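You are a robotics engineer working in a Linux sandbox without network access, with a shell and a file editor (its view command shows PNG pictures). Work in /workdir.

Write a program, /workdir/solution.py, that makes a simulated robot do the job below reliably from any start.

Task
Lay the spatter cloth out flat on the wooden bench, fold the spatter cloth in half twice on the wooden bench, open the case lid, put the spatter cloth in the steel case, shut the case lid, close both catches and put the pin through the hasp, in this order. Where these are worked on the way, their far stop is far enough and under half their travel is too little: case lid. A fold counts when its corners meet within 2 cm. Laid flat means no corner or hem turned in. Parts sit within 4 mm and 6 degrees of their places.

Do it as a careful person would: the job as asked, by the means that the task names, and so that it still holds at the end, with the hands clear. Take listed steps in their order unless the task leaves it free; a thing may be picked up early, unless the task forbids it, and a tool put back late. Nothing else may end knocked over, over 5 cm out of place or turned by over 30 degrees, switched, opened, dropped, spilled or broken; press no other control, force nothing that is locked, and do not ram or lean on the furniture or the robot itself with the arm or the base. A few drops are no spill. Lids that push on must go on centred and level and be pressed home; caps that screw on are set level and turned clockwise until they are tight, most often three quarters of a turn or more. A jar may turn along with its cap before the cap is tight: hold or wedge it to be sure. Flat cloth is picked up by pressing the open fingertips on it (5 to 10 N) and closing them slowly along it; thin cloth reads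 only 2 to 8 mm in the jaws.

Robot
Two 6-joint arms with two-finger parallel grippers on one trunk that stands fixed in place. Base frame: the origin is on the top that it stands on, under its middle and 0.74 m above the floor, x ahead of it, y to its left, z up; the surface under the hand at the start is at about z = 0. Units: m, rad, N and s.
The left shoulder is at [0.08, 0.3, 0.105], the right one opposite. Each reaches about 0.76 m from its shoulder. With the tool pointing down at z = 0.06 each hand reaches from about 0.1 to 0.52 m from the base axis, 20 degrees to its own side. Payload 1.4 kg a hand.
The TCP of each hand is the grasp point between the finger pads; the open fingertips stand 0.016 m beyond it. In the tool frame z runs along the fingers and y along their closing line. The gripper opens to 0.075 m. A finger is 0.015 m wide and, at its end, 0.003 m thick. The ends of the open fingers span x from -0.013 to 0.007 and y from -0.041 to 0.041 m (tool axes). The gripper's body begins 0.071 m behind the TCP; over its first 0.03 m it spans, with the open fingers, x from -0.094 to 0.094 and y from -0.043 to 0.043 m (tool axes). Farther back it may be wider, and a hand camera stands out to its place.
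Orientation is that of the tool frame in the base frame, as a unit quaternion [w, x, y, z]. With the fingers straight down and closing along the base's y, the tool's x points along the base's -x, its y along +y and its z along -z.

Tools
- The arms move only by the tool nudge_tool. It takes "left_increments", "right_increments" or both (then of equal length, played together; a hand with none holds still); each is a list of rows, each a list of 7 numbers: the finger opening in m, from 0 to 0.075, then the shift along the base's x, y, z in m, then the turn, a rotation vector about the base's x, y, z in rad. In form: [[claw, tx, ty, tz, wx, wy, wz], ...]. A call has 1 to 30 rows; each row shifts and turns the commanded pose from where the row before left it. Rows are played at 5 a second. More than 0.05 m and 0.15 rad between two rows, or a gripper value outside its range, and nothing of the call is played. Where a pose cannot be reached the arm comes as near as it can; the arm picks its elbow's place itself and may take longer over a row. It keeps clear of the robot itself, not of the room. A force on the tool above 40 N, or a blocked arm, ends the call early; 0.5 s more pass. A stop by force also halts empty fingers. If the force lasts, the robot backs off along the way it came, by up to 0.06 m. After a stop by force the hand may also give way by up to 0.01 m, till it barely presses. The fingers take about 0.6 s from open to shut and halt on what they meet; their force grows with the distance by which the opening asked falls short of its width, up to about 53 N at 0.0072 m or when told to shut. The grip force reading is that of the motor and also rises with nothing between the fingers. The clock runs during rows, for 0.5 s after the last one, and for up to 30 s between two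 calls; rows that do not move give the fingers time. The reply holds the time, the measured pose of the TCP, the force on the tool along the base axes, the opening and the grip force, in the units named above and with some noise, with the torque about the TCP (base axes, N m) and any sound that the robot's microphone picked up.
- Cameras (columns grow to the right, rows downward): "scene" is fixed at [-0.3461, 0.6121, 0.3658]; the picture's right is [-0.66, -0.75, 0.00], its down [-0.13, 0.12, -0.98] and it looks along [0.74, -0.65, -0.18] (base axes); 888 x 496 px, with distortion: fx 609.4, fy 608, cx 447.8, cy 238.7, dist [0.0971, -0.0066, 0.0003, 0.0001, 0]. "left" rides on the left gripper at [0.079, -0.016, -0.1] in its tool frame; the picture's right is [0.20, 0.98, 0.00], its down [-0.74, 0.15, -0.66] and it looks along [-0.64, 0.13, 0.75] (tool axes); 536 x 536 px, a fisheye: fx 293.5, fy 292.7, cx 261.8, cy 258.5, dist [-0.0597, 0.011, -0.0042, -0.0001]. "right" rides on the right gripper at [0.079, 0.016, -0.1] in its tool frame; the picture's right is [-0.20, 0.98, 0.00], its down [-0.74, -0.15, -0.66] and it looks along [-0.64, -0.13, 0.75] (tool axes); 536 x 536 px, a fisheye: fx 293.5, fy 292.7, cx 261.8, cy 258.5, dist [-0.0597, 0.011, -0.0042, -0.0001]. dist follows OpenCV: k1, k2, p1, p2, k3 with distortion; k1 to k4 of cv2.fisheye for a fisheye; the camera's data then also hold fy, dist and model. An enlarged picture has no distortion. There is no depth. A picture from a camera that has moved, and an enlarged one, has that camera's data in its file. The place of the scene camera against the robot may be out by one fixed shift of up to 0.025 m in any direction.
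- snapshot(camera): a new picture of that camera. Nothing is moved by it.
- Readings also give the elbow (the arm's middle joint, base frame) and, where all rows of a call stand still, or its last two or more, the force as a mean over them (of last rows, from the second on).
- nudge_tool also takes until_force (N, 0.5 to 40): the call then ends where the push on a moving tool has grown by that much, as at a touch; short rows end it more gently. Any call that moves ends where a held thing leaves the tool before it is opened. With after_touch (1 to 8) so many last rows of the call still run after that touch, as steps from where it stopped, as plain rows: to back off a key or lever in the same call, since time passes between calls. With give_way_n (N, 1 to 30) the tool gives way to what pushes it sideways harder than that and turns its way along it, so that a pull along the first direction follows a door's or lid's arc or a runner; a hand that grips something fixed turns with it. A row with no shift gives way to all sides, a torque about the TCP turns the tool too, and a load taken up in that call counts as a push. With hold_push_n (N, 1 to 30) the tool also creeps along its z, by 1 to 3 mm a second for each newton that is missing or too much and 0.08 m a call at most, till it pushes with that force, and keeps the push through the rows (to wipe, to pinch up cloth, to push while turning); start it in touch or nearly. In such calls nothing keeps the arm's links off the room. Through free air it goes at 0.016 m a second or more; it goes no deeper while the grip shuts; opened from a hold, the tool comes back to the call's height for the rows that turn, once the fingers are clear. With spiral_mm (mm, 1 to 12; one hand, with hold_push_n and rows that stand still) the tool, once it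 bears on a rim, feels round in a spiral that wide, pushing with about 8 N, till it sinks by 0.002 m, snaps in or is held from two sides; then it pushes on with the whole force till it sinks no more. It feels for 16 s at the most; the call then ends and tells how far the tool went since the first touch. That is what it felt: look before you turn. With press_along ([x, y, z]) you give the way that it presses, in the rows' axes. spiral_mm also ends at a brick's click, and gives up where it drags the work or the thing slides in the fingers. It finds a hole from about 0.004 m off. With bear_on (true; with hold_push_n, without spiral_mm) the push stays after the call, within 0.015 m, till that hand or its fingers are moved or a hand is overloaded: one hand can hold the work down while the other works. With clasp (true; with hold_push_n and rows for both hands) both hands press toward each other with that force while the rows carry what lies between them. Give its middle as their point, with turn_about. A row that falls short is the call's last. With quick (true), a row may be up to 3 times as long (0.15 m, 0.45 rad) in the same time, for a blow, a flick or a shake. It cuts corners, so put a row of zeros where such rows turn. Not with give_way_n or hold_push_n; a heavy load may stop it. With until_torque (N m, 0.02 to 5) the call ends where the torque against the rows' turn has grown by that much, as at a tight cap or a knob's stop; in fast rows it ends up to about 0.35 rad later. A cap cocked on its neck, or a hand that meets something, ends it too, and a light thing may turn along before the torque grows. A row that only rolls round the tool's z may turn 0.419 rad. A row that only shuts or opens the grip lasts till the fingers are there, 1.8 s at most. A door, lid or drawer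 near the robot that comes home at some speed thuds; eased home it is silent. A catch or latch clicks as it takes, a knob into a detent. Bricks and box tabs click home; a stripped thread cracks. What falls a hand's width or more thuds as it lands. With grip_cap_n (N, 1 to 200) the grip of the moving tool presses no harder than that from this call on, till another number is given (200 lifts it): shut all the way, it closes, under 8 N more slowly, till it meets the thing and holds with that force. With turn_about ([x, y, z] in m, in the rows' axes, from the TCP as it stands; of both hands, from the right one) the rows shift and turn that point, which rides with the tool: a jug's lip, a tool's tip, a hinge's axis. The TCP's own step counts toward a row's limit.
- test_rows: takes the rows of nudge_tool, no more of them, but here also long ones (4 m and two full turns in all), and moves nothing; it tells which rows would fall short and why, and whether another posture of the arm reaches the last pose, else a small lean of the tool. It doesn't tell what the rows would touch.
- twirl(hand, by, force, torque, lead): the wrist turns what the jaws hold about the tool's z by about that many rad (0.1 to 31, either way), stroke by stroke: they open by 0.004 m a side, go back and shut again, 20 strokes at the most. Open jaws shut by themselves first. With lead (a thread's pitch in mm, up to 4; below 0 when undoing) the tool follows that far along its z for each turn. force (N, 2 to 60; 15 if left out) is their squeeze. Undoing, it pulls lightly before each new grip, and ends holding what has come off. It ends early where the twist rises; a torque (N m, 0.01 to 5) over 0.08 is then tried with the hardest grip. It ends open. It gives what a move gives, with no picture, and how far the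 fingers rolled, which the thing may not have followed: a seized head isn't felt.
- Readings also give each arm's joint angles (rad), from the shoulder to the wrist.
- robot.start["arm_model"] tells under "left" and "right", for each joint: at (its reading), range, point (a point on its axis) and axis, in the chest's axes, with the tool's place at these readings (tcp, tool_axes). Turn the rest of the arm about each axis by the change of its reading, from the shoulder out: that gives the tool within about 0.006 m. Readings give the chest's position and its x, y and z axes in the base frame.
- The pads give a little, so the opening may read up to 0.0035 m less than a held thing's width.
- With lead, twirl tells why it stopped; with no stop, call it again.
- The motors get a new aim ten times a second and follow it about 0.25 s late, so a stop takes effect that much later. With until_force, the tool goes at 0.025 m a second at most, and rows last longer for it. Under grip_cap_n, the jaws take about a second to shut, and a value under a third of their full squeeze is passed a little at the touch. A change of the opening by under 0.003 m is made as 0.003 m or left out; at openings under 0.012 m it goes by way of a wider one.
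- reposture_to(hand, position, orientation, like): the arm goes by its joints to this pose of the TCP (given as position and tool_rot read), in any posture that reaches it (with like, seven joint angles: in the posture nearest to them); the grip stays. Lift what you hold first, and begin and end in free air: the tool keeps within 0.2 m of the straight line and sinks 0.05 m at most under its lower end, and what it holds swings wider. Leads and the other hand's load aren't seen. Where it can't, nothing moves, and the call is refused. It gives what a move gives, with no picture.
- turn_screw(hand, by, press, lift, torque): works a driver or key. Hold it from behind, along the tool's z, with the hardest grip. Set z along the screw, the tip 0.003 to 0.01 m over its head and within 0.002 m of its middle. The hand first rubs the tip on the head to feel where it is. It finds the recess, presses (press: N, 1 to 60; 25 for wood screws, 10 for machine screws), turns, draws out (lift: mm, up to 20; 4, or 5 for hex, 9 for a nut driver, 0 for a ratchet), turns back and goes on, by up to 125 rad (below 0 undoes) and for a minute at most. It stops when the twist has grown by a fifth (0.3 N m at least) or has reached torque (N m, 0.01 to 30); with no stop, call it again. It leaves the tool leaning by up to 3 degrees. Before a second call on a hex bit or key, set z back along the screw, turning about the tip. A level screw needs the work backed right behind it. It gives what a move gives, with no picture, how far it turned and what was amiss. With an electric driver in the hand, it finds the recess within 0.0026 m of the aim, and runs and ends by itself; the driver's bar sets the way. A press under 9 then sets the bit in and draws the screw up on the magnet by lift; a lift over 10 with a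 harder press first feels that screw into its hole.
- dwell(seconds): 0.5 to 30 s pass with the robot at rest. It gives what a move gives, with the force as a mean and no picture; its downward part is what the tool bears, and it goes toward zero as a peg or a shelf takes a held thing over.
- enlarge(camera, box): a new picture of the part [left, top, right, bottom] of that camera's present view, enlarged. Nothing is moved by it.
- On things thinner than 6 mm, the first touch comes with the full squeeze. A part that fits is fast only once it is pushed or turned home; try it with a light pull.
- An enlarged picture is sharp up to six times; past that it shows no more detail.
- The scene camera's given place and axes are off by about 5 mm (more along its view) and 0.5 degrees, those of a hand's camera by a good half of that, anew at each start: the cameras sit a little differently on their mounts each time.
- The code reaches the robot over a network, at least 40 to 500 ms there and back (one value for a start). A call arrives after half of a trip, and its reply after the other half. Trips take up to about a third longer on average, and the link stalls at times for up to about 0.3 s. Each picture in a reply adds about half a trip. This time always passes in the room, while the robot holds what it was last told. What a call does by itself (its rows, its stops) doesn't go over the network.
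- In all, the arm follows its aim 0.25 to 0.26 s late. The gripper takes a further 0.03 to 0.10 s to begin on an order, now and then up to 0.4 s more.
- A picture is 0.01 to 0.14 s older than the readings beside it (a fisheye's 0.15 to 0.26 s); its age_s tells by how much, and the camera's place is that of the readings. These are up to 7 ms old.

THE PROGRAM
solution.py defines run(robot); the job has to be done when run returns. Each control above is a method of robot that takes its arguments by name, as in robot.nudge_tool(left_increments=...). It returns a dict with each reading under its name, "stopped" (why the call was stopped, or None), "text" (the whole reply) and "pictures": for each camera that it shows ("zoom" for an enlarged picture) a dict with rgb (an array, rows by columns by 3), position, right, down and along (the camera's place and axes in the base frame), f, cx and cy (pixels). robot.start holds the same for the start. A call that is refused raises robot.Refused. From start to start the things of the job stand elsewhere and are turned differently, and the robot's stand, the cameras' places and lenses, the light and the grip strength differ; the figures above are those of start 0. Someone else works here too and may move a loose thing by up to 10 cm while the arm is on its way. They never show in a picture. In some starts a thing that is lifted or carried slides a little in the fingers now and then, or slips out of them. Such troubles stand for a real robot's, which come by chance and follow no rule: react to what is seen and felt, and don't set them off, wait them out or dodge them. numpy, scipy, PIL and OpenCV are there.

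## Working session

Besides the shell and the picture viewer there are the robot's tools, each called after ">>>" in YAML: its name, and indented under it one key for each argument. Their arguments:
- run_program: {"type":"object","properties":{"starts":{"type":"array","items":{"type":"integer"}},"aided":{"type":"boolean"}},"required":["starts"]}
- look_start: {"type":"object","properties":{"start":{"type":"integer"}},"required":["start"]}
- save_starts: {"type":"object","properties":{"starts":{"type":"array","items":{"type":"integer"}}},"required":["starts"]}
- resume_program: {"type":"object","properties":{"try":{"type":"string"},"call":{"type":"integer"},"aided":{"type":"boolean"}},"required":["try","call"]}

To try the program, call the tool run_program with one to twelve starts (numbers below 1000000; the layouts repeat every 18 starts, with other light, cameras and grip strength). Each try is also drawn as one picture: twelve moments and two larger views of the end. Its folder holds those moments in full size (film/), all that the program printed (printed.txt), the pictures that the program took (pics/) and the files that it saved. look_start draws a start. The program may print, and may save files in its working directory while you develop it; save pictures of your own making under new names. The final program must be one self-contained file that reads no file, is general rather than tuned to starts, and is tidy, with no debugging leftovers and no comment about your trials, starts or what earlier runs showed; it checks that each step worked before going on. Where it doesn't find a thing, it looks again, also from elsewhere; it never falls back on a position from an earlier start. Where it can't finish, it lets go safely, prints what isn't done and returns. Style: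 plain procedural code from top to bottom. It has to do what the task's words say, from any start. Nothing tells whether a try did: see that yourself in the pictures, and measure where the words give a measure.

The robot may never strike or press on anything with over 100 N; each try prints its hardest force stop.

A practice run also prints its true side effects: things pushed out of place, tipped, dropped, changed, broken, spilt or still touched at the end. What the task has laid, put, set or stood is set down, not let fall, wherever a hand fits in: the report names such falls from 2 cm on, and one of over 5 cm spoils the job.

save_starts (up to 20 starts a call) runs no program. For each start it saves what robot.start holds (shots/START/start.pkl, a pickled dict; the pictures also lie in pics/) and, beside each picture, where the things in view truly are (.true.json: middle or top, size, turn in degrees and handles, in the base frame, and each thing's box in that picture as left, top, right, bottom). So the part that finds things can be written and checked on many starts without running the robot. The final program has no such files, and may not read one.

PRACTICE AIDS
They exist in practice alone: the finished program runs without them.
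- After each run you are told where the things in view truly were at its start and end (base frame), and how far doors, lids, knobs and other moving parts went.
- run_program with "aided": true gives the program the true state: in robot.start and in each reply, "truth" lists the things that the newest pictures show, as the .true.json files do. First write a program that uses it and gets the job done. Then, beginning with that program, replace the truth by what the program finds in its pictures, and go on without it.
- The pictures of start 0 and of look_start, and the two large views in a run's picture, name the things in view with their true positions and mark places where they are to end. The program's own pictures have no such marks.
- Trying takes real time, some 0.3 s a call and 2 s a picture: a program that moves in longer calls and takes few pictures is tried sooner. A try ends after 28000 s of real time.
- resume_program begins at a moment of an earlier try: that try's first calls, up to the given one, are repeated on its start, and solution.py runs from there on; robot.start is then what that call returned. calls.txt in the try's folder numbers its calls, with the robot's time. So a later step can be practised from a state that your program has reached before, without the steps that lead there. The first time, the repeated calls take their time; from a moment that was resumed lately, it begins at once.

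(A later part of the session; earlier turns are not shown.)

>>> run_program:
  starts: [234,235,236,237,238,239,240,241,242,243,244,245]

```text
start 234: the program ran to its end; ended at 861 s after 439 calls; force stops 0; side effects: none; picture: runs/053_start234/film.png
truly, at the start (base frame, m): spatter cloth middle [0.361, -0.178, 0.016], its own corners [[0.397, -0.097, 0.001], [0.461, -0.24, 0.001], [0.394, -0.152, 0.048], [0.254, -0.112, 0.001]], 30% lying open; wooden bench top [0.295, 0.2, 0.0], turned 90.0 degrees; case lid middle [0.37, 0.088, 0.054], turned to -0.0 degrees (shut 0.0, open 102.0); steel case top [0.37, 0.095, 0.004], turned 0.0 degrees; locking pin middle [0.114, 0.11, 0.008], turned 70.0 degrees; bracket rib middle [0.435, 0.34, 0.041], turned -90.0 degrees; clamp nut middle [0.345, 0.332, 0.022], turned -90.0 degrees; clamp strap middle [0.375, 0.39, 0.025], turned -90.0 degrees; clamp nut middle [0.27, 0.332, 0.022], turned -90.0 degrees; clamp strap middle [0.375, 0.446, 0.025], turned -90.0 degrees; box leaflet middle [0.589, -0.31, 0.133], turned -90.0 degrees; heel pin middle [0.26, 0.39, 0.025], turned -90.0 degrees; stop pin middle [0.2, 0.334, 0.035], turned -90.0 degrees; heel pin middle [0.26, 0.446, 0.025], turned -90.0 degrees; tee weld sample middle [0.295, -0.465, 0.022], turned -90.0 degrees; steel case middle [0.356, 0.083, 0.025], turned 0.0 degrees
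truly, at the end (base frame, m): case lid middle [0.37, 0.089, 0.054], turned to -0.0 degrees (shut 0.0, open 102.0); steel case top [0.37, 0.096, 0.004], turned 0.0 degrees; locking pin middle [0.371, -0.03, 0.05], turned -179.0 degrees; stop pin middle [0.2, 0.334, 0.035], turned -90.0 degrees; clamp nut middle [0.27, 0.332, 0.022], turned -90.0 degrees; stop pin middle [0.2, 0.39, 0.035], turned -90.0 degrees; clamp nut middle [0.345, 0.332, 0.022], turned -90.0 degrees; clamp strap middle [0.375, 0.39, 0.025], turned -90.0 degrees; butt weld sample middle [0.21, -0.439, 0.018], turned -90.0 degrees; bracket rib middle [0.435, 0.34, 0.041], turned -90.0 degrees; clamp strap middle [0.375, 0.446, 0.025], turned -90.0 degrees; tee weld sample middle [0.295, -0.465, 0.022], turned -90.0 degrees; lap weld sample middle [0.21, -0.502, 0.018], turned -90.0 degrees; corner weld sample middle [0.295, -0.545, 0.022], turned -90.0 degrees; steel case middle [0.356, 0.084, 0.025], turned 0.0 degrees; pipe weld sample middle [0.21, -0.568, 0.022], turned -90.0 degrees
truly, parts that move: case lid turns from 0 (shut) to 102 (open) degrees: -0 at the start, -0 to 102 on the way, -0 at the end; near case catch turns from 0 (shut) to 50 (open) degrees: 50 at the start, 0 to 50 on the way, 0 at the end; far case catch turns from 0 (shut) to 50 (open) degrees: 50 at the start, -0 to 50 on the way, 0 at the end
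  96 s  Done: find the things.
 307 s  The cloth lies flat.
 471 s  Done: lay the cloth flat and fold it twice.
 518 s  Done: open the lid.
 598 s  Done: put the cloth in the case.
 645 s  Done: shut the lid.
 673 s  Done: close the catches.
 746 s  Trying again: the right arm met something on its way.
 854 s  Done: put the pin through the hasp.

start 235: the program ran to its end; ended at 1254 s after 594 calls; force stops 0; side effects: none; picture: runs/053_start235/film.png
truly, at the start (base frame, m): spatter cloth middle [0.239, -0.253, 0.018], its own corners [[0.292, -0.187, 0.001], [0.304, -0.342, 0.001], [0.251, -0.241, 0.054], [0.171, -0.159, 0.001]], 29% lying open; wooden bench top [0.245, 0.2, 0.0], turned 90.0 degrees; case lid middle [0.32, 0.088, 0.054], turned to -0.0 degrees (shut 0.0, open 102.0); steel case top [0.32, 0.095, 0.004], turned 0.0 degrees; locking pin middle [0.138, 0.087, 0.008], turned -28.0 degrees; bracket rib middle [0.385, 0.34, 0.041], turned -90.0 degrees; box leaflet middle [0.539, -0.31, 0.133], turned -90.0 degrees; clamp nut middle [0.295, 0.332, 0.022], turned -90.0 degrees; clamp strap middle [0.325, 0.39, 0.025], turned -90.0 degrees; clamp strap middle [0.325, 0.446, 0.025], turned -90.0 degrees; clamp nut middle [0.22, 0.332, 0.022], turned -90.0 degrees; heel pin middle [0.21, 0.39, 0.025], turned -90.0 degrees; steel case middle [0.306, 0.083, 0.025], turned 0.0 degrees; tee weld sample middle [0.245, -0.465, 0.022], turned -90.0 degrees; heel pin middle [0.21, 0.446, 0.025], turned -90.0 degrees; far case catch middle [0.39, -0.053, 0.03], turned to 50.0 degrees (shut 0.0, open 50.0)
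truly, at the end (base frame, m): case lid middle [0.32, 0.088, 0.054], turned to -0.0 degrees (shut 0.0, open 102.0); locking pin middle [0.319, -0.031, 0.05], turned 153.0 degrees; clamp nut middle [0.295, 0.332, 0.022], turned -90.0 degrees; clamp nut middle [0.22, 0.332, 0.022], turned -90.0 degrees; heel pin middle [0.21, 0.39, 0.025], turned -90.0 degrees; stop pin middle [0.15, 0.334, 0.035], turned -90.0 degrees; clamp strap middle [0.325, 0.39, 0.025], turned -90.0 degrees; bracket rib middle [0.385, 0.34, 0.041], turned -90.0 degrees; stop pin middle [0.15, 0.39, 0.035], turned -90.0 degrees; heel pin middle [0.21, 0.446, 0.025], turned -90.0 degrees; clamp strap middle [0.325, 0.446, 0.025], turned -90.0 degrees; stop pin middle [0.15, 0.446, 0.035], turned -90.0 degrees; tee weld sample middle [0.245, -0.465, 0.022], turned -90.0 degrees; butt weld sample middle [0.16, -0.439, 0.018], turned -90.0 degrees; lap weld sample middle [0.16, -0.502, 0.018], turned -90.0 degrees; steel case middle [0.306, 0.084, 0.025], turned 0.0 degrees
truly, parts that move: case lid turns from 0 (shut) to 102 (open) degrees: -0 at the start, -0 to 102 on the way, -0 at the end; far case catch turns from 0 (shut) to 50 (open) degrees: 50 at the start, -0 to 50 on the way, 0 at the end; near case catch turns from 0 (shut) to 50 (open) degrees: 50 at the start, 0 to 50 on the way, 0 at the end
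 112 s  Done: find the things.
 745 s  The cloth lies flat.
 927 s  Done: lay the cloth flat and fold it twice.
 973 s  Done: open the lid.
1056 s  Done: put the cloth in the case.
1102 s  Done: shut the lid.
1134 s  Done: close the catches.
1246 s  Done: put the pin through the hasp.

start 236: the program ran to its end; ended at 1951 s after 936 calls; force stops 0; side effects: none; picture: runs/053_start236/film.png
truly, at the start (base frame, m): spatter cloth middle [0.256, -0.228, 0.018], its own corners [[0.28, -0.148, 0.001], [0.352, -0.274, 0.001], [0.302, -0.223, 0.034], [0.147, -0.174, 0.001]], 28% lying open; wooden bench top [0.245, 0.2, 0.0], turned 90.0 degrees; case lid middle [0.32, 0.088, 0.054], turned to -0.0 degrees (shut 0.0, open 102.0); steel case top [0.32, 0.095, 0.004], turned 0.0 degrees; locking pin middle [0.157, -0.052, 0.008], turned -169.0 degrees; bracket rib middle [0.385, 0.34, 0.041], turned -90.0 degrees; box leaflet middle [0.539, -0.31, 0.133], turned -90.0 degrees; clamp nut middle [0.295, 0.332, 0.022], turned -90.0 degrees; clamp strap middle [0.325, 0.39, 0.025], turned -90.0 degrees; clamp strap middle [0.325, 0.446, 0.025], turned -90.0 degrees; clamp nut middle [0.22, 0.332, 0.022], turned -90.0 degrees; heel pin middle [0.21, 0.39, 0.025], turned -90.0 degrees; steel case middle [0.306, 0.083, 0.025], turned 0.0 degrees; tee weld sample middle [0.245, -0.465, 0.022], turned -90.0 degrees; heel pin middle [0.21, 0.446, 0.025], turned -90.0 degrees; far case catch middle [0.39, -0.053, 0.03], turned to 50.0 degrees (shut 0.0, open 50.0)
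truly, at the end (base frame, m): wooden bench top [0.245, 0.2, 0.0], turned 90.0 degrees; case lid middle [0.32, 0.088, 0.054], turned to -0.0 degrees (shut 0.0, open 102.0); locking pin middle [0.32, -0.031, 0.05], turned 152.0 degrees; clamp nut middle [0.295, 0.332, 0.022], turned -90.0 degrees; clamp nut middle [0.22, 0.332, 0.022], turned -90.0 degrees; stop pin middle [0.15, 0.334, 0.035], turned -90.0 degrees; bracket rib middle [0.385, 0.34, 0.041], turned -90.0 degrees; stop pin middle [0.15, 0.39, 0.035], turned -90.0 degrees; tee weld sample middle [0.245, -0.465, 0.022], turned -90.0 degrees; stop pin middle [0.15, 0.446, 0.035], turned -90.0 degrees; butt weld sample middle [0.16, -0.439, 0.018], turned -90.0 degrees; lap weld sample middle [0.16, -0.502, 0.018], turned -90.0 degrees; corner weld sample middle [0.245, -0.545, 0.022], turned -90.0 degrees; box leaflet middle [0.539, -0.31, 0.133], turned -90.0 degrees; steel case middle [0.306, 0.084, 0.025], turned 0.0 degrees; pipe weld sample middle [0.16, -0.568, 0.022], turned -90.0 degrees
truly, parts that move: case lid turns from 0 (shut) to 102 (open) degrees: -0 at the start, -0 to 102 on the way, -0 at the end; far case catch turns from 0 (shut) to 50 (open) degrees: 50 at the start, -0 to 50 on the way, 0 at the end; near case catch turns from 0 (shut) to 50 (open) degrees: 50 at the start, 0 to 50 on the way, 0 at the end
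 150 s  Done: find the things.
1145 s  The cloth lies flat.
1261 s  Trying again: not both layers were pinched up.
1283 s  Trying again: the corners do not meet.
1475 s  The cloth lies flat.
1633 s  Done: lay the cloth flat and fold it twice.
1675 s  Done: open the lid.
1756 s  Done: put the cloth in the case.
1804 s  Done: shut the lid.
1834 s  Done: close the catches.
1943 s  Done: put the pin through the hasp.

start 237: the program ran to its end; ended at 1546 s after 852 calls; force stops 0; side effects: none; picture: runs/053_start237/film.png
truly, at the start (base frame, m): spatter cloth middle [0.31, -0.273, 0.018], its own corners [[0.346, -0.193, 0.001], [0.409, -0.331, 0.001], [0.328, -0.26, 0.047], [0.194, -0.226, 0.001]], 29% lying open; wooden bench top [0.295, 0.15, 0.0], turned 90.0 degrees; case lid middle [0.37, 0.038, 0.054], turned to -0.0 degrees (shut 0.0, open 102.0); steel case top [0.37, 0.045, 0.004], turned 0.0 degrees; locking pin middle [0.133, 0.003, 0.008], turned -171.0 degrees; bracket rib middle [0.435, 0.29, 0.041], turned -90.0 degrees; clamp strap middle [0.375, 0.34, 0.025], turned -90.0 degrees; clamp nut middle [0.345, 0.282, 0.022], turned -90.0 degrees; clamp strap middle [0.375, 0.396, 0.025], turned -90.0 degrees; clamp nut middle [0.27, 0.282, 0.022], turned -90.0 degrees; heel pin middle [0.26, 0.34, 0.025], turned -90.0 degrees; heel pin middle [0.26, 0.396, 0.025], turned -90.0 degrees; box leaflet middle [0.589, -0.36, 0.133], turned -90.0 degrees; stop pin middle [0.2, 0.284, 0.035], turned -90.0 degrees; stop pin middle [0.2, 0.34, 0.035], turned -90.0 degrees; far case catch middle [0.44, -0.103, 0.03], turned to 50.0 degrees (shut 0.0, open 50.0)
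truly, at the end (base frame, m): spatter cloth middle [0.33, -0.291, 0.004], its own corners [[0.168, -0.241, 0.005], [0.186, -0.318, 0.004], [0.428, -0.209, 0.002], [0.425, -0.174, 0.022]], 56% lying open; wooden bench top [0.295, 0.15, 0.0], turned 90.0 degrees; case lid middle [0.37, 0.038, 0.054], turned to -0.0 degrees (shut 0.0, open 102.0); locking pin middle [0.133, 0.003, 0.008], turned -171.0 degrees; heel pin middle [0.26, 0.34, 0.025], turned -90.0 degrees; stop pin middle [0.2, 0.34, 0.035], turned -90.0 degrees; stop pin middle [0.2, 0.284, 0.035], turned -90.0 degrees; clamp nut middle [0.27, 0.282, 0.022], turned -90.0 degrees; heel pin middle [0.26, 0.396, 0.025], turned -90.0 degrees; stop pin middle [0.2, 0.396, 0.035], turned -90.0 degrees; clamp nut middle [0.345, 0.282, 0.022], turned -90.0 degrees; clamp strap middle [0.375, 0.34, 0.025], turned -90.0 degrees; clamp strap middle [0.375, 0.396, 0.025], turned -90.0 degrees; near case catch middle [0.3, -0.103, 0.03], turned to 50.0 degrees (shut 0.0, open 50.0); bracket rib middle [0.435, 0.29, 0.041], turned -90.0 degrees; far case catch middle [0.44, -0.103, 0.03], turned to 50.0 degrees (shut 0.0, open 50.0)
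truly, parts that move: case lid turns from 0 (shut) to 102 (open) degrees: -0 at the start, -0 to -0 on the way, -0 at the end; far case catch turns from 0 (shut) to 50 (open) degrees: 50 at the start, 50 to 50 on the way, 50 at the end; near case catch turns from 0 (shut) to 50 (open) degrees: 50 at the start, 50 to 50 on the way, 50 at the end
  91 s  Done: find the things.
 866 s  The cloth lies flat.
 912 s  Trying again: the ridge was not pinched up well.
1539 s  Trying again: the cloth does not lie flat.
1543 s  Stopped: the cloth does not come to lie as it should. Not done: lay the cloth flat and fold it twice, open the lid, put the cloth in the case, shut the lid, close the catches, put the pin through the hasp.

start 238: the program ran to its end; ended at 737 s after 444 calls; force stops 0; side effects: none; picture: runs/053_start238/film.png
truly, at the start (base frame, m): spatter cloth middle [0.399, -0.202, 0.018], its own corners [[0.433, -0.127, 0.005], [0.494, -0.268, 0.001], [0.456, -0.222, 0.032], [0.278, -0.161, 0.001]], 29% lying open; wooden bench top [0.345, 0.2, 0.0], turned 90.0 degrees; case lid middle [0.42, 0.088, 0.054], turned to -0.0 degrees (shut 0.0, open 102.0); steel case top [0.42, 0.095, 0.004], turned 0.0 degrees; locking pin middle [0.189, 0.137, 0.008], turned 63.0 degrees; clamp nut middle [0.395, 0.332, 0.022], turned -90.0 degrees; bracket rib middle [0.485, 0.34, 0.041], turned -90.0 degrees; clamp nut middle [0.32, 0.332, 0.022], turned -90.0 degrees; clamp strap middle [0.425, 0.39, 0.025], turned -90.0 degrees; heel pin middle [0.31, 0.39, 0.025], turned -90.0 degrees; stop pin middle [0.25, 0.334, 0.035], turned -90.0 degrees; clamp strap middle [0.425, 0.446, 0.025], turned -90.0 degrees; stop pin middle [0.25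, 0.39, 0.035], turned -90.0 degrees; heel pin middle [0.31, 0.446, 0.025], turned -90.0 degrees; tee weld sample middle [0.345, -0.465, 0.022], turned -90.0 degrees; butt weld sample middle [0.26, -0.439, 0.018], turned -90.0 degrees
truly, at the end (base frame, m): wooden bench top [0.345, 0.2, 0.0], turned 90.0 degrees; case lid middle [0.42, 0.088, 0.054], turned to -0.0 degrees (shut 0.0, open 102.0); locking pin middle [0.42, -0.031, 0.05], turned 119.0 degrees; stop pin middle [0.25, 0.334, 0.035], turned -90.0 degrees; stop pin middle [0.25, 0.39, 0.035], turned -90.0 degrees; clamp nut middle [0.32, 0.332, 0.022], turned -90.0 degrees; heel pin middle [0.31, 0.39, 0.025], turned -90.0 degrees; butt weld sample middle [0.26, -0.439, 0.018], turned -90.0 degrees; stop pin middle [0.25, 0.446, 0.035], turned -90.0 degrees; heel pin middle [0.31, 0.446, 0.025], turned -90.0 degrees; clamp nut middle [0.395, 0.332, 0.022], turned -90.0 degrees; tee weld sample middle [0.345, -0.465, 0.022], turned -90.0 degrees; lap weld sample middle [0.26, -0.502, 0.018], turned -90.0 degrees; clamp strap middle [0.425, 0.39, 0.025], turned -90.0 degrees; clamp strap middle [0.425, 0.446, 0.025], turned -90.0 degrees; bracket rib middle [0.485, 0.34, 0.041], turned -90.0 degrees
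truly, parts that move: case lid turns from 0 (shut) to 102 (open) degrees: -0 at the start, -0 to 102 on the way, -0 at the end; near case catch turns from 0 (shut) to 50 (open) degrees: 50 at the start, 0 to 50 on the way, 0 at the end; far case catch turns from 0 (shut) to 50 (open) degrees: 50 at the start, -0 to 50 on the way, 0 at the end
  90 s  Done: find the things.
 272 s  The cloth lies flat.
 415 s  Done: lay the cloth flat and fold it twice.
 457 s  Done: open the lid.
 530 s  Done: put the cloth in the case.
 568 s  Done: shut the lid.
 593 s  Done: close the catches.
 730 s  Done: put the pin through the hasp.

start 239: the program ran to its end; ended at 1934 s after 1187 calls; force stops 0; side effects: none; picture: runs/053_start239/film.png
truly, at the start (base frame, m): spatter cloth middle [0.294, -0.177, 0.019], its own corners [[0.355, -0.13, 0.001], [0.34, -0.278, 0.001], [0.326, -0.223, 0.036], [0.23, -0.07, 0.001]], 27% lying open; wooden bench top [0.245, 0.2, 0.0], turned 90.0 degrees; case lid middle [0.32, 0.088, 0.054], turned to -0.0 degrees (shut 0.0, open 102.0); steel case top [0.32, 0.095, 0.004], turned 0.0 degrees; locking pin middle [0.11, 0.028, 0.008], turned 2.0 degrees; bracket rib middle [0.385, 0.34, 0.041], turned -90.0 degrees; box leaflet middle [0.539, -0.31, 0.133], turned -90.0 degrees; clamp nut middle [0.295, 0.332, 0.022], turned -90.0 degrees; clamp strap middle [0.325, 0.39, 0.025], turned -90.0 degrees; clamp strap middle [0.325, 0.446, 0.025], turned -90.0 degrees; clamp nut middle [0.22, 0.332, 0.022], turned -90.0 degrees; heel pin middle [0.21, 0.39, 0.025], turned -90.0 degrees; steel case middle [0.306, 0.083, 0.025], turned 0.0 degrees; tee weld sample middle [0.245, -0.465, 0.022], turned -90.0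 degrees; heel pin middle [0.21, 0.446, 0.025], turned -90.0 degrees; far case catch middle [0.39, -0.053, 0.03], turned to 50.0 degrees (shut 0.0, open 50.0)
truly, at the end (base frame, m): spatter cloth middle [0.283, -0.193, 0.01], its own corners [[0.104, -0.195, 0.005], [0.205, -0.237, 0.001], [0.429, -0.265, 0.016], [0.358, -0.203, 0.006]], 39% lying open; wooden bench top [0.245, 0.2, 0.0], turned 90.0 degrees; case lid middle [0.32, 0.088, 0.054], turned to -0.0 degrees (shut 0.0, open 102.0); locking pin middle [0.11, 0.028, 0.008], turned 2.0 degrees; clamp nut middle [0.295, 0.332, 0.022], turned -90.0 degrees; clamp nut middle [0.22, 0.332, 0.022], turned -90.0 degrees; stop pin middle [0.15, 0.334, 0.035], turned -90.0 degrees; bracket rib middle [0.385, 0.34, 0.041], turned -90.0 degrees; near case catch middle [0.25, -0.053, 0.03], turned to 50.0 degrees (shut 0.0, open 50.0); far case catch middle [0.39, -0.053, 0.03], turned to 50.0 degrees (shut 0.0, open 50.0); butt weld sample middle [0.16, -0.439, 0.018], turned -90.0 degrees; tee weld sample middle [0.245, -0.465, 0.022], turned -90.0 degrees; box leaflet middle [0.539, -0.31, 0.133], turned -90.0 degrees; steel case middle [0.306, 0.083, 0.025], turned 0.0 degrees; lap weld sample middle [0.16, -0.502, 0.018], turned -90.0 degrees; corner weld sample middle [0.245, -0.545, 0.022], turned -90.0 degrees
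truly, parts that move: case lid turns from 0 (shut) to 102 (open) degrees: -0 at the start, -0 to -0 on the way, -0 at the end; far case catch turns from 0 (shut) to 50 (open) degrees: 50 at the start, 50 to 50 on the way, 50 at the end; near case catch turns from 0 (shut) to 50 (open) degrees: 50 at the start, 50 to 50 on the way, 50 at the end
  84 s  Done: find the things.
1929 s  Trying again: the cloth does not lie flat.
1932 s  Stopped: the cloth does not come to lie as it should. Not done: lay the cloth flat and fold it twice, open the lid, put the cloth in the case, shut the lid, close the catches, put the pin through the hasp.

start 240: the program ran to its end; ended at 1554 s after 855 calls; force stops 0; side effects: none; picture: runs/053_start240/film.png
truly, at the start (base frame, m): spatter cloth middle [0.368, -0.192, 0.018], its own corners [[0.412, -0.129, 0.001], [0.441, -0.28, 0.001], [0.406, -0.24, 0.039], [0.276, -0.101, 0.001]], 29% lying open; wooden bench top [0.345, 0.2, 0.0], turned 90.0 degrees; case lid middle [0.42, 0.088, 0.054], turned to -0.0 degrees (shut 0.0, open 102.0); steel case top [0.42, 0.095, 0.004], turned 0.0 degrees; locking pin middle [0.229, 0.214, 0.008], turned 146.0 degrees; clamp nut middle [0.395, 0.332, 0.022], turned -90.0 degrees; bracket rib middle [0.485, 0.34, 0.041], turned -90.0 degrees; clamp nut middle [0.32, 0.332, 0.022], turned -90.0 degrees; clamp strap middle [0.425, 0.39, 0.025], turned -90.0 degrees; heel pin middle [0.31, 0.39, 0.025], turned -90.0 degrees; stop pin middle [0.25, 0.334, 0.035], turned -90.0 degrees; clamp strap middle [0.425, 0.446, 0.025], turned -90.0 degrees; stop pin middle [0.25, 0.39, 0.035], turned -90.0 degrees; heel pin middle [0.31, 0.446, 0.025], turned -90.0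 degrees; tee weld sample middle [0.345, -0.465, 0.022], turned -90.0 degrees; stop pin middle [0.25, 0.446, 0.035], turned -90.0 degrees
truly, at the end (base frame, m): spatter cloth middle [0.299, -0.239, 0.002], its own corners [[0.159, -0.088, 0.002], [0.444, -0.094, 0.014], [0.44, -0.393, 0.001], [0.159, -0.384, 0.003]], 95% lying open; wooden bench top [0.345, 0.2, 0.0], turned 90.0 degrees; case lid middle [0.42, 0.088, 0.054], turned to -0.0 degrees (shut 0.0, open 102.0); locking pin middle [0.229, 0.214, 0.008], turned 146.0 degrees; near case catch middle [0.35, -0.053, 0.03], turned to 50.0 degrees (shut 0.0, open 50.0); butt weld sample middle [0.26, -0.439, 0.018], turned -90.0 degrees; tee weld sample middle [0.345, -0.465, 0.022], turned -90.0 degrees; far case catch middle [0.49, -0.053, 0.03], turned to 50.0 degrees (shut 0.0, open 50.0); lap weld sample middle [0.26, -0.502, 0.018], turned -90.0 degrees; steel case middle [0.406, 0.083, 0.025], turned 0.0 degrees; corner weld sample middle [0.345, -0.545, 0.022], turned -90.0 degrees; pipe weld sample middle [0.26, -0.568, 0.022], turned -90.0 degrees; box leaflet middle [0.639, -0.31, 0.133], turned -90.0 degrees
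truly, parts that move: case lid turns from 0 (shut) to 102 (open) degrees: -0 at the start, -0 to -0 on the way, -0 at the end; near case catch turns from 0 (shut) to 50 (open) degrees: 50 at the start, 50 to 50 on the way, 50 at the end; far case catch turns from 0 (shut) to 50 (open) degrees: 50 at the start, 50 to 50 on the way, 50 at the end
  77 s  Done: find the things.
 245 s  The cloth lies flat.
 291 s  Trying again: the ridge was not pinched up well.
 311 s  The cloth lies flat.
 349 s  Trying again: the ridge was not pinched up well.
1089 s  The cloth lies flat.
1124 s  Trying again: the ridge was not pinched up well.
1302 s  The cloth lies flat.
1346 s  Trying again: the ridge was not pinched up well.
1502 s  The cloth lies flat.
1546 s  Trying again: the ridge was not pinched up well.
1550 s  Stopped: the cloth does not come to lie as it should. Not done: lay the cloth flat and fold it twice, open the lid, put the cloth in the case, shut the lid, close the catches, put the pin through the hasp.

start 241: the program ran to its end; ended at 1572 s after 785 calls; force stops 0; side effects: none; picture: runs/053_start241/film.png
truly, at the start (base frame, m): spatter cloth middle [0.381, -0.283, 0.021], its own corners [[0.446, -0.232, 0.002], [0.417, -0.383, 0.001], [0.398, -0.347, 0.066], [0.313, -0.163, 0.004]], 28% lying open; wooden bench top [0.345, 0.15, 0.0], turned 90.0 degrees; case lid middle [0.42, 0.038, 0.054], turned to -0.0 degrees (shut 0.0, open 102.0); steel case top [0.42, 0.045, 0.004], turned 0.0 degrees; locking pin middle [0.248, 0.154, 0.008], turned 152.0 degrees; clamp nut middle [0.395, 0.282, 0.022], turned -90.0 degrees; clamp strap middle [0.425, 0.34, 0.025], turned -90.0 degrees; bracket rib middle [0.485, 0.29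, 0.041], turned -90.0 degrees; clamp nut middle [0.32, 0.282, 0.022], turned -90.0 degrees; heel pin middle [0.31, 0.34, 0.025], turned -90.0 degrees; clamp strap middle [0.425, 0.396, 0.025], turned -90.0 degrees; heel pin middle [0.31, 0.396, 0.025], turned -90.0 degrees; stop pin middle [0.25, 0.284, 0.035], turned -90.0 degrees; stop pin middle [0.25, 0.34, 0.035], turned -90.0 degrees; stop pin middle [0.25, 0.396, 0.035], turned -90.0 degrees; near case catch middle [0.35, -0.103, 0.03], turned to 50.0 degrees (shut 0.0, open 50.0)
truly, at the end (base frame, m): spatter cloth middle [0.295, -0.288, 0.002], its own corners [[0.16, -0.134, 0.003], [0.447, -0.138, 0.001], [0.443, -0.443, 0.001], [0.144, -0.434, 0.001]], 100% lying open; wooden bench top [0.345, 0.15, 0.0], turned 90.0 degrees; case lid middle [0.42, 0.038, 0.054], turned to -0.0 degrees (shut 0.0, open 102.0); locking pin middle [0.248, 0.154, 0.008], turned 152.0 degrees; butt weld sample middle [0.26, -0.489, 0.018], turned -90.0 degrees; near case catch middle [0.35, -0.103, 0.03], turned to 50.0 degrees (shut 0.0, open 50.0); lap weld sample middle [0.26, -0.552, 0.018], turned -90.0 degrees; tee weld sample middle [0.345, -0.515, 0.022], turned -90.0 degrees; pipe weld sample middle [0.26, -0.618, 0.022], turned -90.0 degrees; corner weld sample middle [0.345, -0.595, 0.022], turned -90.0 degrees; far case catch middle [0.49, -0.103, 0.03], turned to 50.0 degrees (shut 0.0, open 50.0); steel case middle [0.406, 0.033, 0.025], turned 0.0 degrees
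truly, parts that move: case lid turns from 0 (shut) to 102 (open) degrees: -0 at the start, -0 to -0 on the way, -0 at the end; near case catch turns from 0 (shut) to 50 (open) degrees: 50 at the start, 50 to 50 on the way, 50 at the end; far case catch turns from 0 (shut) to 50 (open) degrees: 50 at the start, 50 to 50 on the way, 50 at the end
  89 s  Done: find the things.
 490 s  The cloth lies flat.
 614 s  Trying again: not both layers were pinched up.
 688 s  Trying again: the second ridge came up unevenly.
 815 s  Trying again: the second ridge came up unevenly.
 892 s  Trying again: the cloth has been moved.
 918 s  Trying again: the cloth has been moved.
 949 s  Trying again: the cloth has been moved.
 974 s  Trying again: the corners do not meet.
1047 s  Trying again: the top layer was not held alone.
1564 s  Trying again: the cloth does not lie flat.
1569 s  Stopped: the cloth does not come to lie as it should. Not done: lay the cloth flat and fold it twice, open the lid, put the cloth in the case, shut the lid, close the catches, put the pin through the hasp.

start 242: the program ran to its end; ended at 1887 s after 1096 calls; force stops 0; side effects: none; picture: runs/053_start242/film.png
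truly, at the start (base frame, m): spatter cloth middle [0.272, -0.174, 0.015], its own corners [[0.309, -0.096, 0.001], [0.373, -0.231, 0.002], [0.261, -0.129, 0.036], [0.171, -0.112, 0.001]], 30% lying open; wooden bench top [0.245, 0.25, 0.0], turned 90.0 degrees; case lid middle [0.32, 0.138, 0.054], turned to -0.0 degrees (shut 0.0, open 102.0); steel case top [0.32, 0.145, 0.004], turned 0.0 degrees; locking pin middle [0.156, 0.009, 0.008], turned -34.0 degrees; bracket rib middle [0.385, 0.39, 0.041], turned -90.0 degrees; box leaflet middle [0.539, -0.26, 0.133], turned -90.0 degrees; clamp nut middle [0.295, 0.382, 0.022], turned -90.0 degrees; clamp strap middle [0.325, 0.44, 0.025], turned -90.0 degrees; steel case middle [0.306, 0.133, 0.025], turned 0.0 degrees; clamp nut middle [0.22, 0.382, 0.022], turned -90.0 degrees; tee weld sample middle [0.245, -0.415, 0.022], turned -90.0 degrees; clamp strap middle [0.325, 0.496, 0.025], turned -90.0 degrees; heel pin middle [0.21, 0.44, 0.025], turned -90.0 degrees; corner weld sample middle [0.245, -0.495, 0.022], turned -90.0 degrees; butt weld sample middle [0.16, -0.389, 0.018], turned -90.0 degrees
truly, at the end (base frame, m): spatter cloth middle [0.29, -0.144, 0.006], its own corners [[0.359, 0.029, 0.004], [0.435, -0.212, 0.013], [0.16, -0.309, 0.001], [0.166, -0.08, 0.001]], 73% lying open; case lid middle [0.32, 0.138, 0.054], turned to -0.0 degrees (shut 0.0, open 102.0); locking pin middle [0.144, 0.017, 0.008], turned 146.0 degrees; near case catch middle [0.25, -0.003, 0.03], turned to 50.0 degrees (shut 0.0, open 50.0); stop pin middle [0.15, 0.384, 0.035], turned -90.0 degrees; bracket rib middle [0.385, 0.39, 0.041], turned -90.0 degrees; heel pin middle [0.21, 0.44, 0.025], turned -90.0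 degrees; clamp strap middle [0.325, 0.44, 0.025], turned -90.0 degrees; stop pin middle [0.15, 0.44, 0.035], turned -90.0 degrees; heel pin middle [0.21, 0.496, 0.025], turned -90.0 degrees; clamp strap middle [0.325, 0.496, 0.025], turned -90.0 degrees; steel case middle [0.306, 0.133, 0.025], turned 0.0 degrees; stop pin middle [0.15, 0.496, 0.035], turned -90.0 degrees; far case catch middle [0.39, -0.003, 0.03], turned to 50.0 degrees (shut 0.0, open 50.0); butt weld sample middle [0.16, -0.389, 0.018], turned -90.0 degrees; tee weld sample middle [0.245, -0.415, 0.022], turned -90.0 degrees
truly, parts that move: case lid turns from 0 (shut) to 102 (open) degrees: -0 at the start, -0 to -0 on the way, -0 at the end; near case catch turns from 0 (shut) to 50 (open) degrees: 50 at the start, 50 to 50 on the way, 50 at the end; far case catch turns from 0 (shut) to 50 (open) degrees: 50 at the start, 50 to 50 on the way, 50 at the end
  83 s  Done: find the things.
1881 s  Trying again: the cloth does not lie flat.
1885 s  Stopped: the cloth does not come to lie as it should. Not done: lay the cloth flat and fold it twice, open the lid, put the cloth in the case, shut the lid, close the catches, put the pin through the hasp.

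start 243: the program ran to its end; ended at 1833 s after 1021 calls; force stops 0; side effects: none; picture: runs/053_start243/film.png
truly, at the start (base frame, m): spatter cloth middle [0.333, -0.223, 0.017], its own corners [[0.349, -0.159, 0.001], [0.426, -0.289, 0.001], [0.328, -0.169, 0.022], [0.223, -0.171, 0.001]], 27% lying open; wooden bench top [0.295, 0.2, 0.0], turned 90.0 degrees; case lid middle [0.37, 0.088, 0.054], turned to -0.0 degrees (shut 0.0, open 102.0); steel case top [0.37, 0.095, 0.004], turned 0.0 degrees; locking pin middle [0.316, -0.084, 0.008], turned -116.0 degrees; bracket rib middle [0.435, 0.34, 0.041], turned -90.0 degrees; clamp nut middle [0.345, 0.332, 0.022], turned -90.0 degrees; clamp strap middle [0.375, 0.39, 0.025], turned -90.0 degrees; clamp nut middle [0.27, 0.332, 0.022], turned -90.0 degrees; clamp strap middle [0.375, 0.446, 0.025], turned -90.0 degrees; heel pin middle [0.26, 0.39, 0.025], turned -90.0 degrees; box leaflet middle [0.589, -0.31, 0.133], turned -90.0 degrees; heel pin middle [0.26, 0.446, 0.025], turned -90.0 degrees; tee weld sample middle [0.295, -0.465, 0.022], turned -90.0 degrees; stop pin middle [0.2, 0.39, 0.035], turned -90.0 degrees; steel case middle [0.356, 0.083, 0.025], turned 0.0 degrees
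truly, at the end (base frame, m): spatter cloth middle [0.271, -0.25, 0.006], its own corners [[0.442, -0.136, 0.001], [0.305, -0.302, 0.001], [0.148, -0.394, 0.013], [0.144, -0.101, 0.014]], 77% lying open; wooden bench top [0.295, 0.2, 0.0], turned 90.0 degrees; case lid middle [0.37, 0.088, 0.054], turned to -0.0 degrees (shut 0.0, open 102.0); locking pin middle [0.181, 0.071, 0.007], turned 0.0 degrees; butt weld sample middle [0.21, -0.439, 0.018], turned -90.0 degrees; near case catch middle [0.3, -0.053, 0.03], turned to 50.0 degrees (shut 0.0, open 50.0); lap weld sample middle [0.21, -0.502, 0.018], turned -90.0 degrees; tee weld sample middle [0.295, -0.465, 0.022], turned -90.0 degrees; pipe weld sample middle [0.21, -0.568, 0.022], turned -90.0 degrees; corner weld sample middle [0.295, -0.545, 0.022], turned -90.0 degrees; far case catch middle [0.44, -0.053, 0.03], turned to 50.0 degrees (shut 0.0, open 50.0); steel case middle [0.356, 0.083, 0.025], turned 0.0 degrees; box leaflet middle [0.589, -0.31, 0.133], turned -90.0 degrees
truly, parts that move: case lid turns from 0 (shut) to 102 (open) degrees: -0 at the start, -0 to -0 on the way, -0 at the end; near case catch turns from 0 (shut) to 50 (open) degrees: 50 at the start, 50 to 50 on the way, 50 at the end; far case catch turns from 0 (shut) to 50 (open) degrees: 50 at the start, 50 to 50 on the way, 50 at the end
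 134 s  Done: find the things.
1824 s  Trying again: the cloth does not lie flat.
1829 s  Stopped: the cloth does not come to lie as it should. Not done: lay the cloth flat and fold it twice, open the lid, put the cloth in the case, shut the lid, close the catches, put the pin through the hasp.

start 244: the program ran to its end; ended at 773 s after 399 calls; force stops 0; side effects: none; picture: runs/053_start244/film.png
truly, at the start (base frame, m): spatter cloth middle [0.332, -0.211, 0.019], its own corners [[0.383, -0.148, 0.001], [0.397, -0.301, 0.001], [0.374, -0.216, 0.053], [0.266, -0.121, 0.001]], 27% lying open; wooden bench top [0.345, 0.2, 0.0], turned 90.0 degrees; case lid middle [0.42, 0.088, 0.054], turned to -0.0 degrees (shut 0.0, open 102.0); steel case top [0.42, 0.095, 0.004], turned 0.0 degrees; locking pin middle [0.121, 0.057, 0.008], turned 117.0 degrees; clamp nut middle [0.395, 0.332, 0.022], turned -90.0 degrees; bracket rib middle [0.485, 0.34, 0.041], turned -90.0 degrees; clamp nut middle [0.32, 0.332, 0.022], turned -90.0 degrees; clamp strap middle [0.425, 0.39, 0.025], turned -90.0 degrees; heel pin middle [0.31, 0.39, 0.025], turned -90.0 degrees; stop pin middle [0.25, 0.334, 0.035], turned -90.0 degrees; clamp strap middle [0.425, 0.446, 0.025], turned -90.0 degrees; stop pin middle [0.25, 0.39, 0.035], turned -90.0 degrees; heel pin middle [0.31, 0.446, 0.025], turned -90.0 degrees; tee weld sample middle [0.345, -0.465, 0.022], turned -90.0 degrees; butt weld sample middle [0.26, -0.439, 0.018], turned -90.0 degrees
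truly, at the end (base frame, m): case lid middle [0.42, 0.088, 0.054], turned to -0.0 degrees (shut 0.0, open 102.0); locking pin middle [0.421, -0.031, 0.05], turned 138.0 degrees; stop pin middle [0.25, 0.334, 0.035], turned -90.0 degrees; stop pin middle [0.25, 0.39, 0.035], turned -90.0 degrees; clamp nut middle [0.32, 0.332, 0.022], turned -90.0 degrees; heel pin middle [0.31, 0.39, 0.025], turned -90.0 degrees; stop pin middle [0.25, 0.446, 0.035], turned -90.0 degrees; butt weld sample middle [0.26, -0.439, 0.018], turned -90.0 degrees; clamp nut middle [0.395, 0.332, 0.022], turned -90.0 degrees; tee weld sample middle [0.345, -0.465, 0.022], turned -90.0 degrees; clamp strap middle [0.425, 0.39, 0.025], turned -90.0 degrees; lap weld sample middle [0.26, -0.502, 0.018], turned -90.0 degrees; clamp strap middle [0.425, 0.446, 0.025], turned -90.0 degrees; bracket rib middle [0.485, 0.34, 0.041], turned -90.0 degrees; corner weld sample middle [0.345, -0.545, 0.022], turned -90.0 degrees; pipe weld sample middle [0.26, -0.568, 0.022], turned -90.0 degrees
truly, parts that move: case lid turns from 0 (shut) to 102 (open) degrees: -0 at the start, -0 to 102 on the way, -0 at the end; near case catch turns from 0 (shut) to 50 (open) degrees: 50 at the start, 0 to 50 on the way, 0 at the end; far case catch turns from 0 (shut) to 50 (open) degrees: 50 at the start, -0 to 50 on the way, 0 at the end
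  96 s  Done: find the things.
 296 s  The cloth lies flat.
 459 s  Done: lay the cloth flat and fold it twice.
 504 s  Done: open the lid.
 582 s  Done: put the cloth in the case.
 628 s  Done: shut the lid.
 656 s  Done: close the catches.
 764 s  Done: put the pin through the hasp.

start 245: the program ran to its end; ended at 1034 s after 595 calls; force stops 0; side effects: none; picture: runs/053_start245/film.png
truly, at the start (base frame, m): spatter cloth middle [0.309, -0.2, 0.018], its own corners [[0.342, -0.131, 0.001], [0.406, -0.266, 0.001], [0.344, -0.217, 0.056], [0.205, -0.13, 0.001]], 28% lying open; wooden bench top [0.245, 0.2, 0.0], turned 90.0 degrees; case lid middle [0.32, 0.088, 0.054], turned to -0.0 degrees (shut 0.0, open 102.0); steel case top [0.32, 0.095, 0.004], turned 0.0 degrees; locking pin middle [0.121, 0.053, 0.008], turned 83.0 degrees; bracket rib middle [0.385, 0.34, 0.041], turned -90.0 degrees; box leaflet middle [0.539, -0.31, 0.133], turned -90.0 degrees; clamp nut middle [0.295, 0.332, 0.022], turned -90.0 degrees; clamp strap middle [0.325, 0.39, 0.025], turned -90.0 degrees; clamp strap middle [0.325, 0.446, 0.025], turned -90.0 degrees; clamp nut middle [0.22, 0.332, 0.022], turned -90.0 degrees; heel pin middle [0.21, 0.39, 0.025], turned -90.0 degrees; steel case middle [0.306, 0.083, 0.025], turned 0.0 degrees; tee weld sample middle [0.245, -0.465, 0.022], turned -90.0 degrees; heel pin middle [0.21, 0.446, 0.025], turned -90.0 degrees; far case catch middle [0.39, -0.053, 0.03], turned to 50.0 degrees (shut 0.0, open 50.0)
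truly, at the end (base frame, m): case lid middle [0.32, 0.089, 0.054], turned to -0.0 degrees (shut 0.0, open 102.0); locking pin middle [0.319, -0.031, 0.05], turned 112.0 degrees; clamp nut middle [0.295, 0.332, 0.022], turned -90.0 degrees; clamp nut middle [0.22, 0.332, 0.022], turned -90.0 degrees; heel pin middle [0.21, 0.39, 0.025], turned -90.0 degrees; stop pin middle [0.15, 0.334, 0.035], turned -90.0 degrees; clamp strap middle [0.325, 0.39, 0.025], turned -90.0 degrees; bracket rib middle [0.385, 0.34, 0.041], turned -90.0 degrees; stop pin middle [0.15, 0.39, 0.035], turned -90.0 degrees; clamp strap middle [0.325, 0.446, 0.025], turned -90.0 degrees; tee weld sample middle [0.245, -0.465, 0.022], turned -90.0 degrees; butt weld sample middle [0.162, -0.441, 0.018], turned -96.0 degrees; lap weld sample middle [0.16, -0.502, 0.018], turned -90.0 degrees; corner weld sample middle [0.245, -0.545, 0.022], turned -90.0 degrees; box leaflet middle [0.539, -0.31, 0.133], turned -90.0 degrees; steel case middle [0.306, 0.084, 0.025], turned 0.0 degrees
truly, parts that move: case lid turns from 0 (shut) to 102 (open) degrees: -0 at the start, -0 to 102 on the way, -0 at the end; far case catch turns from 0 (shut) to 50 (open) degrees: 50 at the start, -0 to 50 on the way, 0 at the end; near case catch turns from 0 (shut) to 50 (open) degrees: 50 at the start, 0 to 50 on the way, 0 at the end
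  88 s  Done: find the things.
 631 s  The cloth lies flat.
 774 s  Done: lay the cloth flat and fold it twice.
 811 s  Done: open the lid.
 881 s  Done: put the cloth in the case.
 921 s  Done: shut the lid.
 945 s  Done: close the catches.
1028 s  Done: put the pin through the hasp.
```

```bash
cd /workdir; diff <(cat src/old/r051/f_flat.py) src/f_flat.py; grep -n "# dev$" src/c_move.py src/d_hold.py src/e_see.py src/f_flat.py src/a_geom.py src/b_calib.py | cut -c1-150; for d in runs/051_* runs/047_*; do echo $d $(grep -m1 "ridge1" $d/log.txt | cut -c1-16); done
```

```text
25c25,26
<         tries = best + np.linspace(0, spread, 150)[:, None] ** 0.5 * S.random.normal(size=(150, 5)) * [0.5, 0.3, 0.35, 0.2, 1.2]
---
>         scatter = S.random.normal(size=(150, 5)) * [0.5, 0.3, 0.35, 0.2, 1.2]
>         tries = best + np.linspace(0, spread, 150)[:, None] ** 0.5 * scatter
51c52,53
<         play({hand: [[0, *unit(lag) * np.clip(size(lag) - 0.01, 0, 0.04) / 4, 0, 0, 0]] * 4 for hand, lag in lags.items()}, **pressing)
---
>         steps = {hand: unit(lag) * np.clip(size(lag) - 0.01, 0, 0.04) / 4 for hand, lag in lags.items()}
>         play({hand: [[0, *step, 0, 0, 0]] * 4 for hand, step in steps.items()}, **pressing)
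66c68,69
<         turns = [[min((plan_stroke(hand, run_up, *move) for hand in SIDE), key=lambda stroke: stroke.cost)] for move in moves.values()]
---
>         turns = [[min((plan_stroke(hand, run_up, *move) for hand in SIDE), key=lambda stroke: stroke.cost)]
>                  for move in moves.values()]
118,119c121
< TUCK = 0.031  # how far the hem springs out from the fingertips when they open
< HANG = 0.273  # how far the cloth hangs below them
---
> HANG = 0.273  # how far the cloth hangs below the fingertips
216,217c218,220
<         options[hand] = [dict(end, cost=end["doubt"] + (end["point"] - outermost["point"]) @ inward / 0.03 - 2 * end["inward"] @ inward)
<                          for end in [outermost] + [dict(corner, seen=True) for corner in corners] if end["inward"] @ inward > 0.35]
---
>         ends = [outermost] + [dict(corner, seen=True) for corner in corners if corner["inward"] @ inward > 0.35]
>         options[hand] = [dict(end, cost=end["doubt"] + (end["point"] - outermost["point"]) @ inward / 0.03
>                               - 2 * end["inward"] @ inward) for end in ends]
231,232c234,235
<         hems.append((pair[0]["doubt"] + pair[1]["doubt"] + abs(np.array(askew)).sum() / 0.3 + max(short / 0.03, -short / 0.008)
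<                      + bulge / 0.015, ends))
---
>         hems.append((pair[0]["doubt"] + pair[1]["doubt"] + abs(np.array(askew)).sum() / 0.3
>                      + max(short / 0.03, -short / 0.008) + bulge / 0.015, ends))
245c248,249
<             options.append((doubt + min(2.5, 6.5 - 2 * hangs) * abs(np.sin(angle)) + (0.5 if just_laid else -1.5) * np.cos(angle), angle))
---
>             effort = min(2.5, 6.5 - 2 * hangs) * abs(np.sin(angle)) + (0.5 if just_laid else -1.5) * np.cos(angle)
>             options.append((doubt + effort, angle))
315c319
<             raise Failed("the cloth does not come to lie as it should")
---
>             raise Failed("the cloth does not lie flat")
src/c_move.py:220:            note("BACK", hand, attempt, room.min(), room[0], room[-1])  # dev
src/c_move.py:227:        note("SHORT", hand, joints(hand), goal, own_clearance(hand, joints(hand), width(hand), True))  # dev
src/c_move.py:262:    keep_view(view)  # dev
src/c_move.py:365:        note("case", S.case, "left over", np.percentile(left_over, [50, 80, 100]) * 293, len(left_over))  # dev
src/c_move.py:385:        note("locate", case - S.case, np.percentile(abs(fit.fun), [50, 70, 90]), len(fit.fun), D.truth["steel case"]["centre"], D.tr
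src/d_hold.py:71:    for hand in points: look(hand)  # dev
src/d_hold.py:80:    for hand in points: look(hand); note("pinched", hand, width(hand))  # dev
src/d_hold.py:127:    for hand, path in paths.items():  # dev
src/d_hold.py:128:        note("carry", hand, "room", joint_room(path).min(), "clear", clearance(hand, path, 0, other=paths.get(OTHER[hand], False)).m
src/d_hold.py:151:        note("span", size(between_hands()), "pull", pull)  # dev
src/d_hold.py:185:        note("FAILED", traceback.format_exc()[-400:])  # dev
src/e_see.py:194:    note("corner_near", *((min(f[0] for f in fits), min(fits, key=lambda fit: fit[0])[1] - point) if fits else ()))  # dev
src/f_flat.py:71:        note("drag", *(x for s in strokes for x in (s.hand, s.cost, in_bench(s.start), in_bench(s.end))))  # dev
src/f_flat.py:88:    note("turn", angle, costs.min())  # dev
src/f_flat.py:145:    note("take", cost, share, wrap(ways["left"] - square_on), wrap(ways["right"] - square_on))  # dev
src/f_flat.py:172:    scene()  # dev
src/f_flat.py:246:        note("hem", doubt, angle, *map(truth_of, ends.values())) if doubt < 18 else 0  # dev
src/f_flat.py:268:    note("flat?", spread_of(mask), sides, diagonals)  # dev
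src/f_flat.py:287:        state("turned"); note("to_turn", to_turn)  # dev
src/f_flat.py:297:        note("ends", span, *(x for e in ends.values() for x in (truth_of(e["point"]), e["doubt"], e["rough"])))  # dev
src/f_flat.py:310:        state("near")  # dev
src/f_flat.py:321:        state("flat")  # dev
src/f_flat.py:336:            note("SWAP" if swap else "LAY", held, clean)  # dev
runs/051_start218 [260 t=463 w=799
runs/051_start220 [157 t=293 w=533
runs/051_start221 [405 t=740 w=163
runs/051_start224 [240 t=438 w=808
runs/051_start225 [187 t=391 w=692
runs/051_start226 [157 t=248 w=509
runs/051_start227 [194 t=371 w=642
runs/051_start229 [227 t=396 w=696
runs/051_start230 [240 t=405 w=702
runs/051_start231 [191 t=318 w=573
runs/051_start232 [151 t=252 w=501
runs/051_start233 [174 t=332 w=644
runs/047_start198 [157 t=271 w=495
runs/047_start199 [212 t=414 w=773
runs/047_start201 [159 t=279 w=525
runs/047_start202 [285 t=476 w=839
runs/047_start204 [157 t=268 w=528
runs/047_start205 [225 t=384 w=707
runs/047_start206 [396 t=687 w=132
runs/047_start207
runs/047_start210 [165 t=290 w=580
runs/047_start211 [210 t=384 w=709
runs/047_start214
runs/047_start215 [168 t=294 w=606
```

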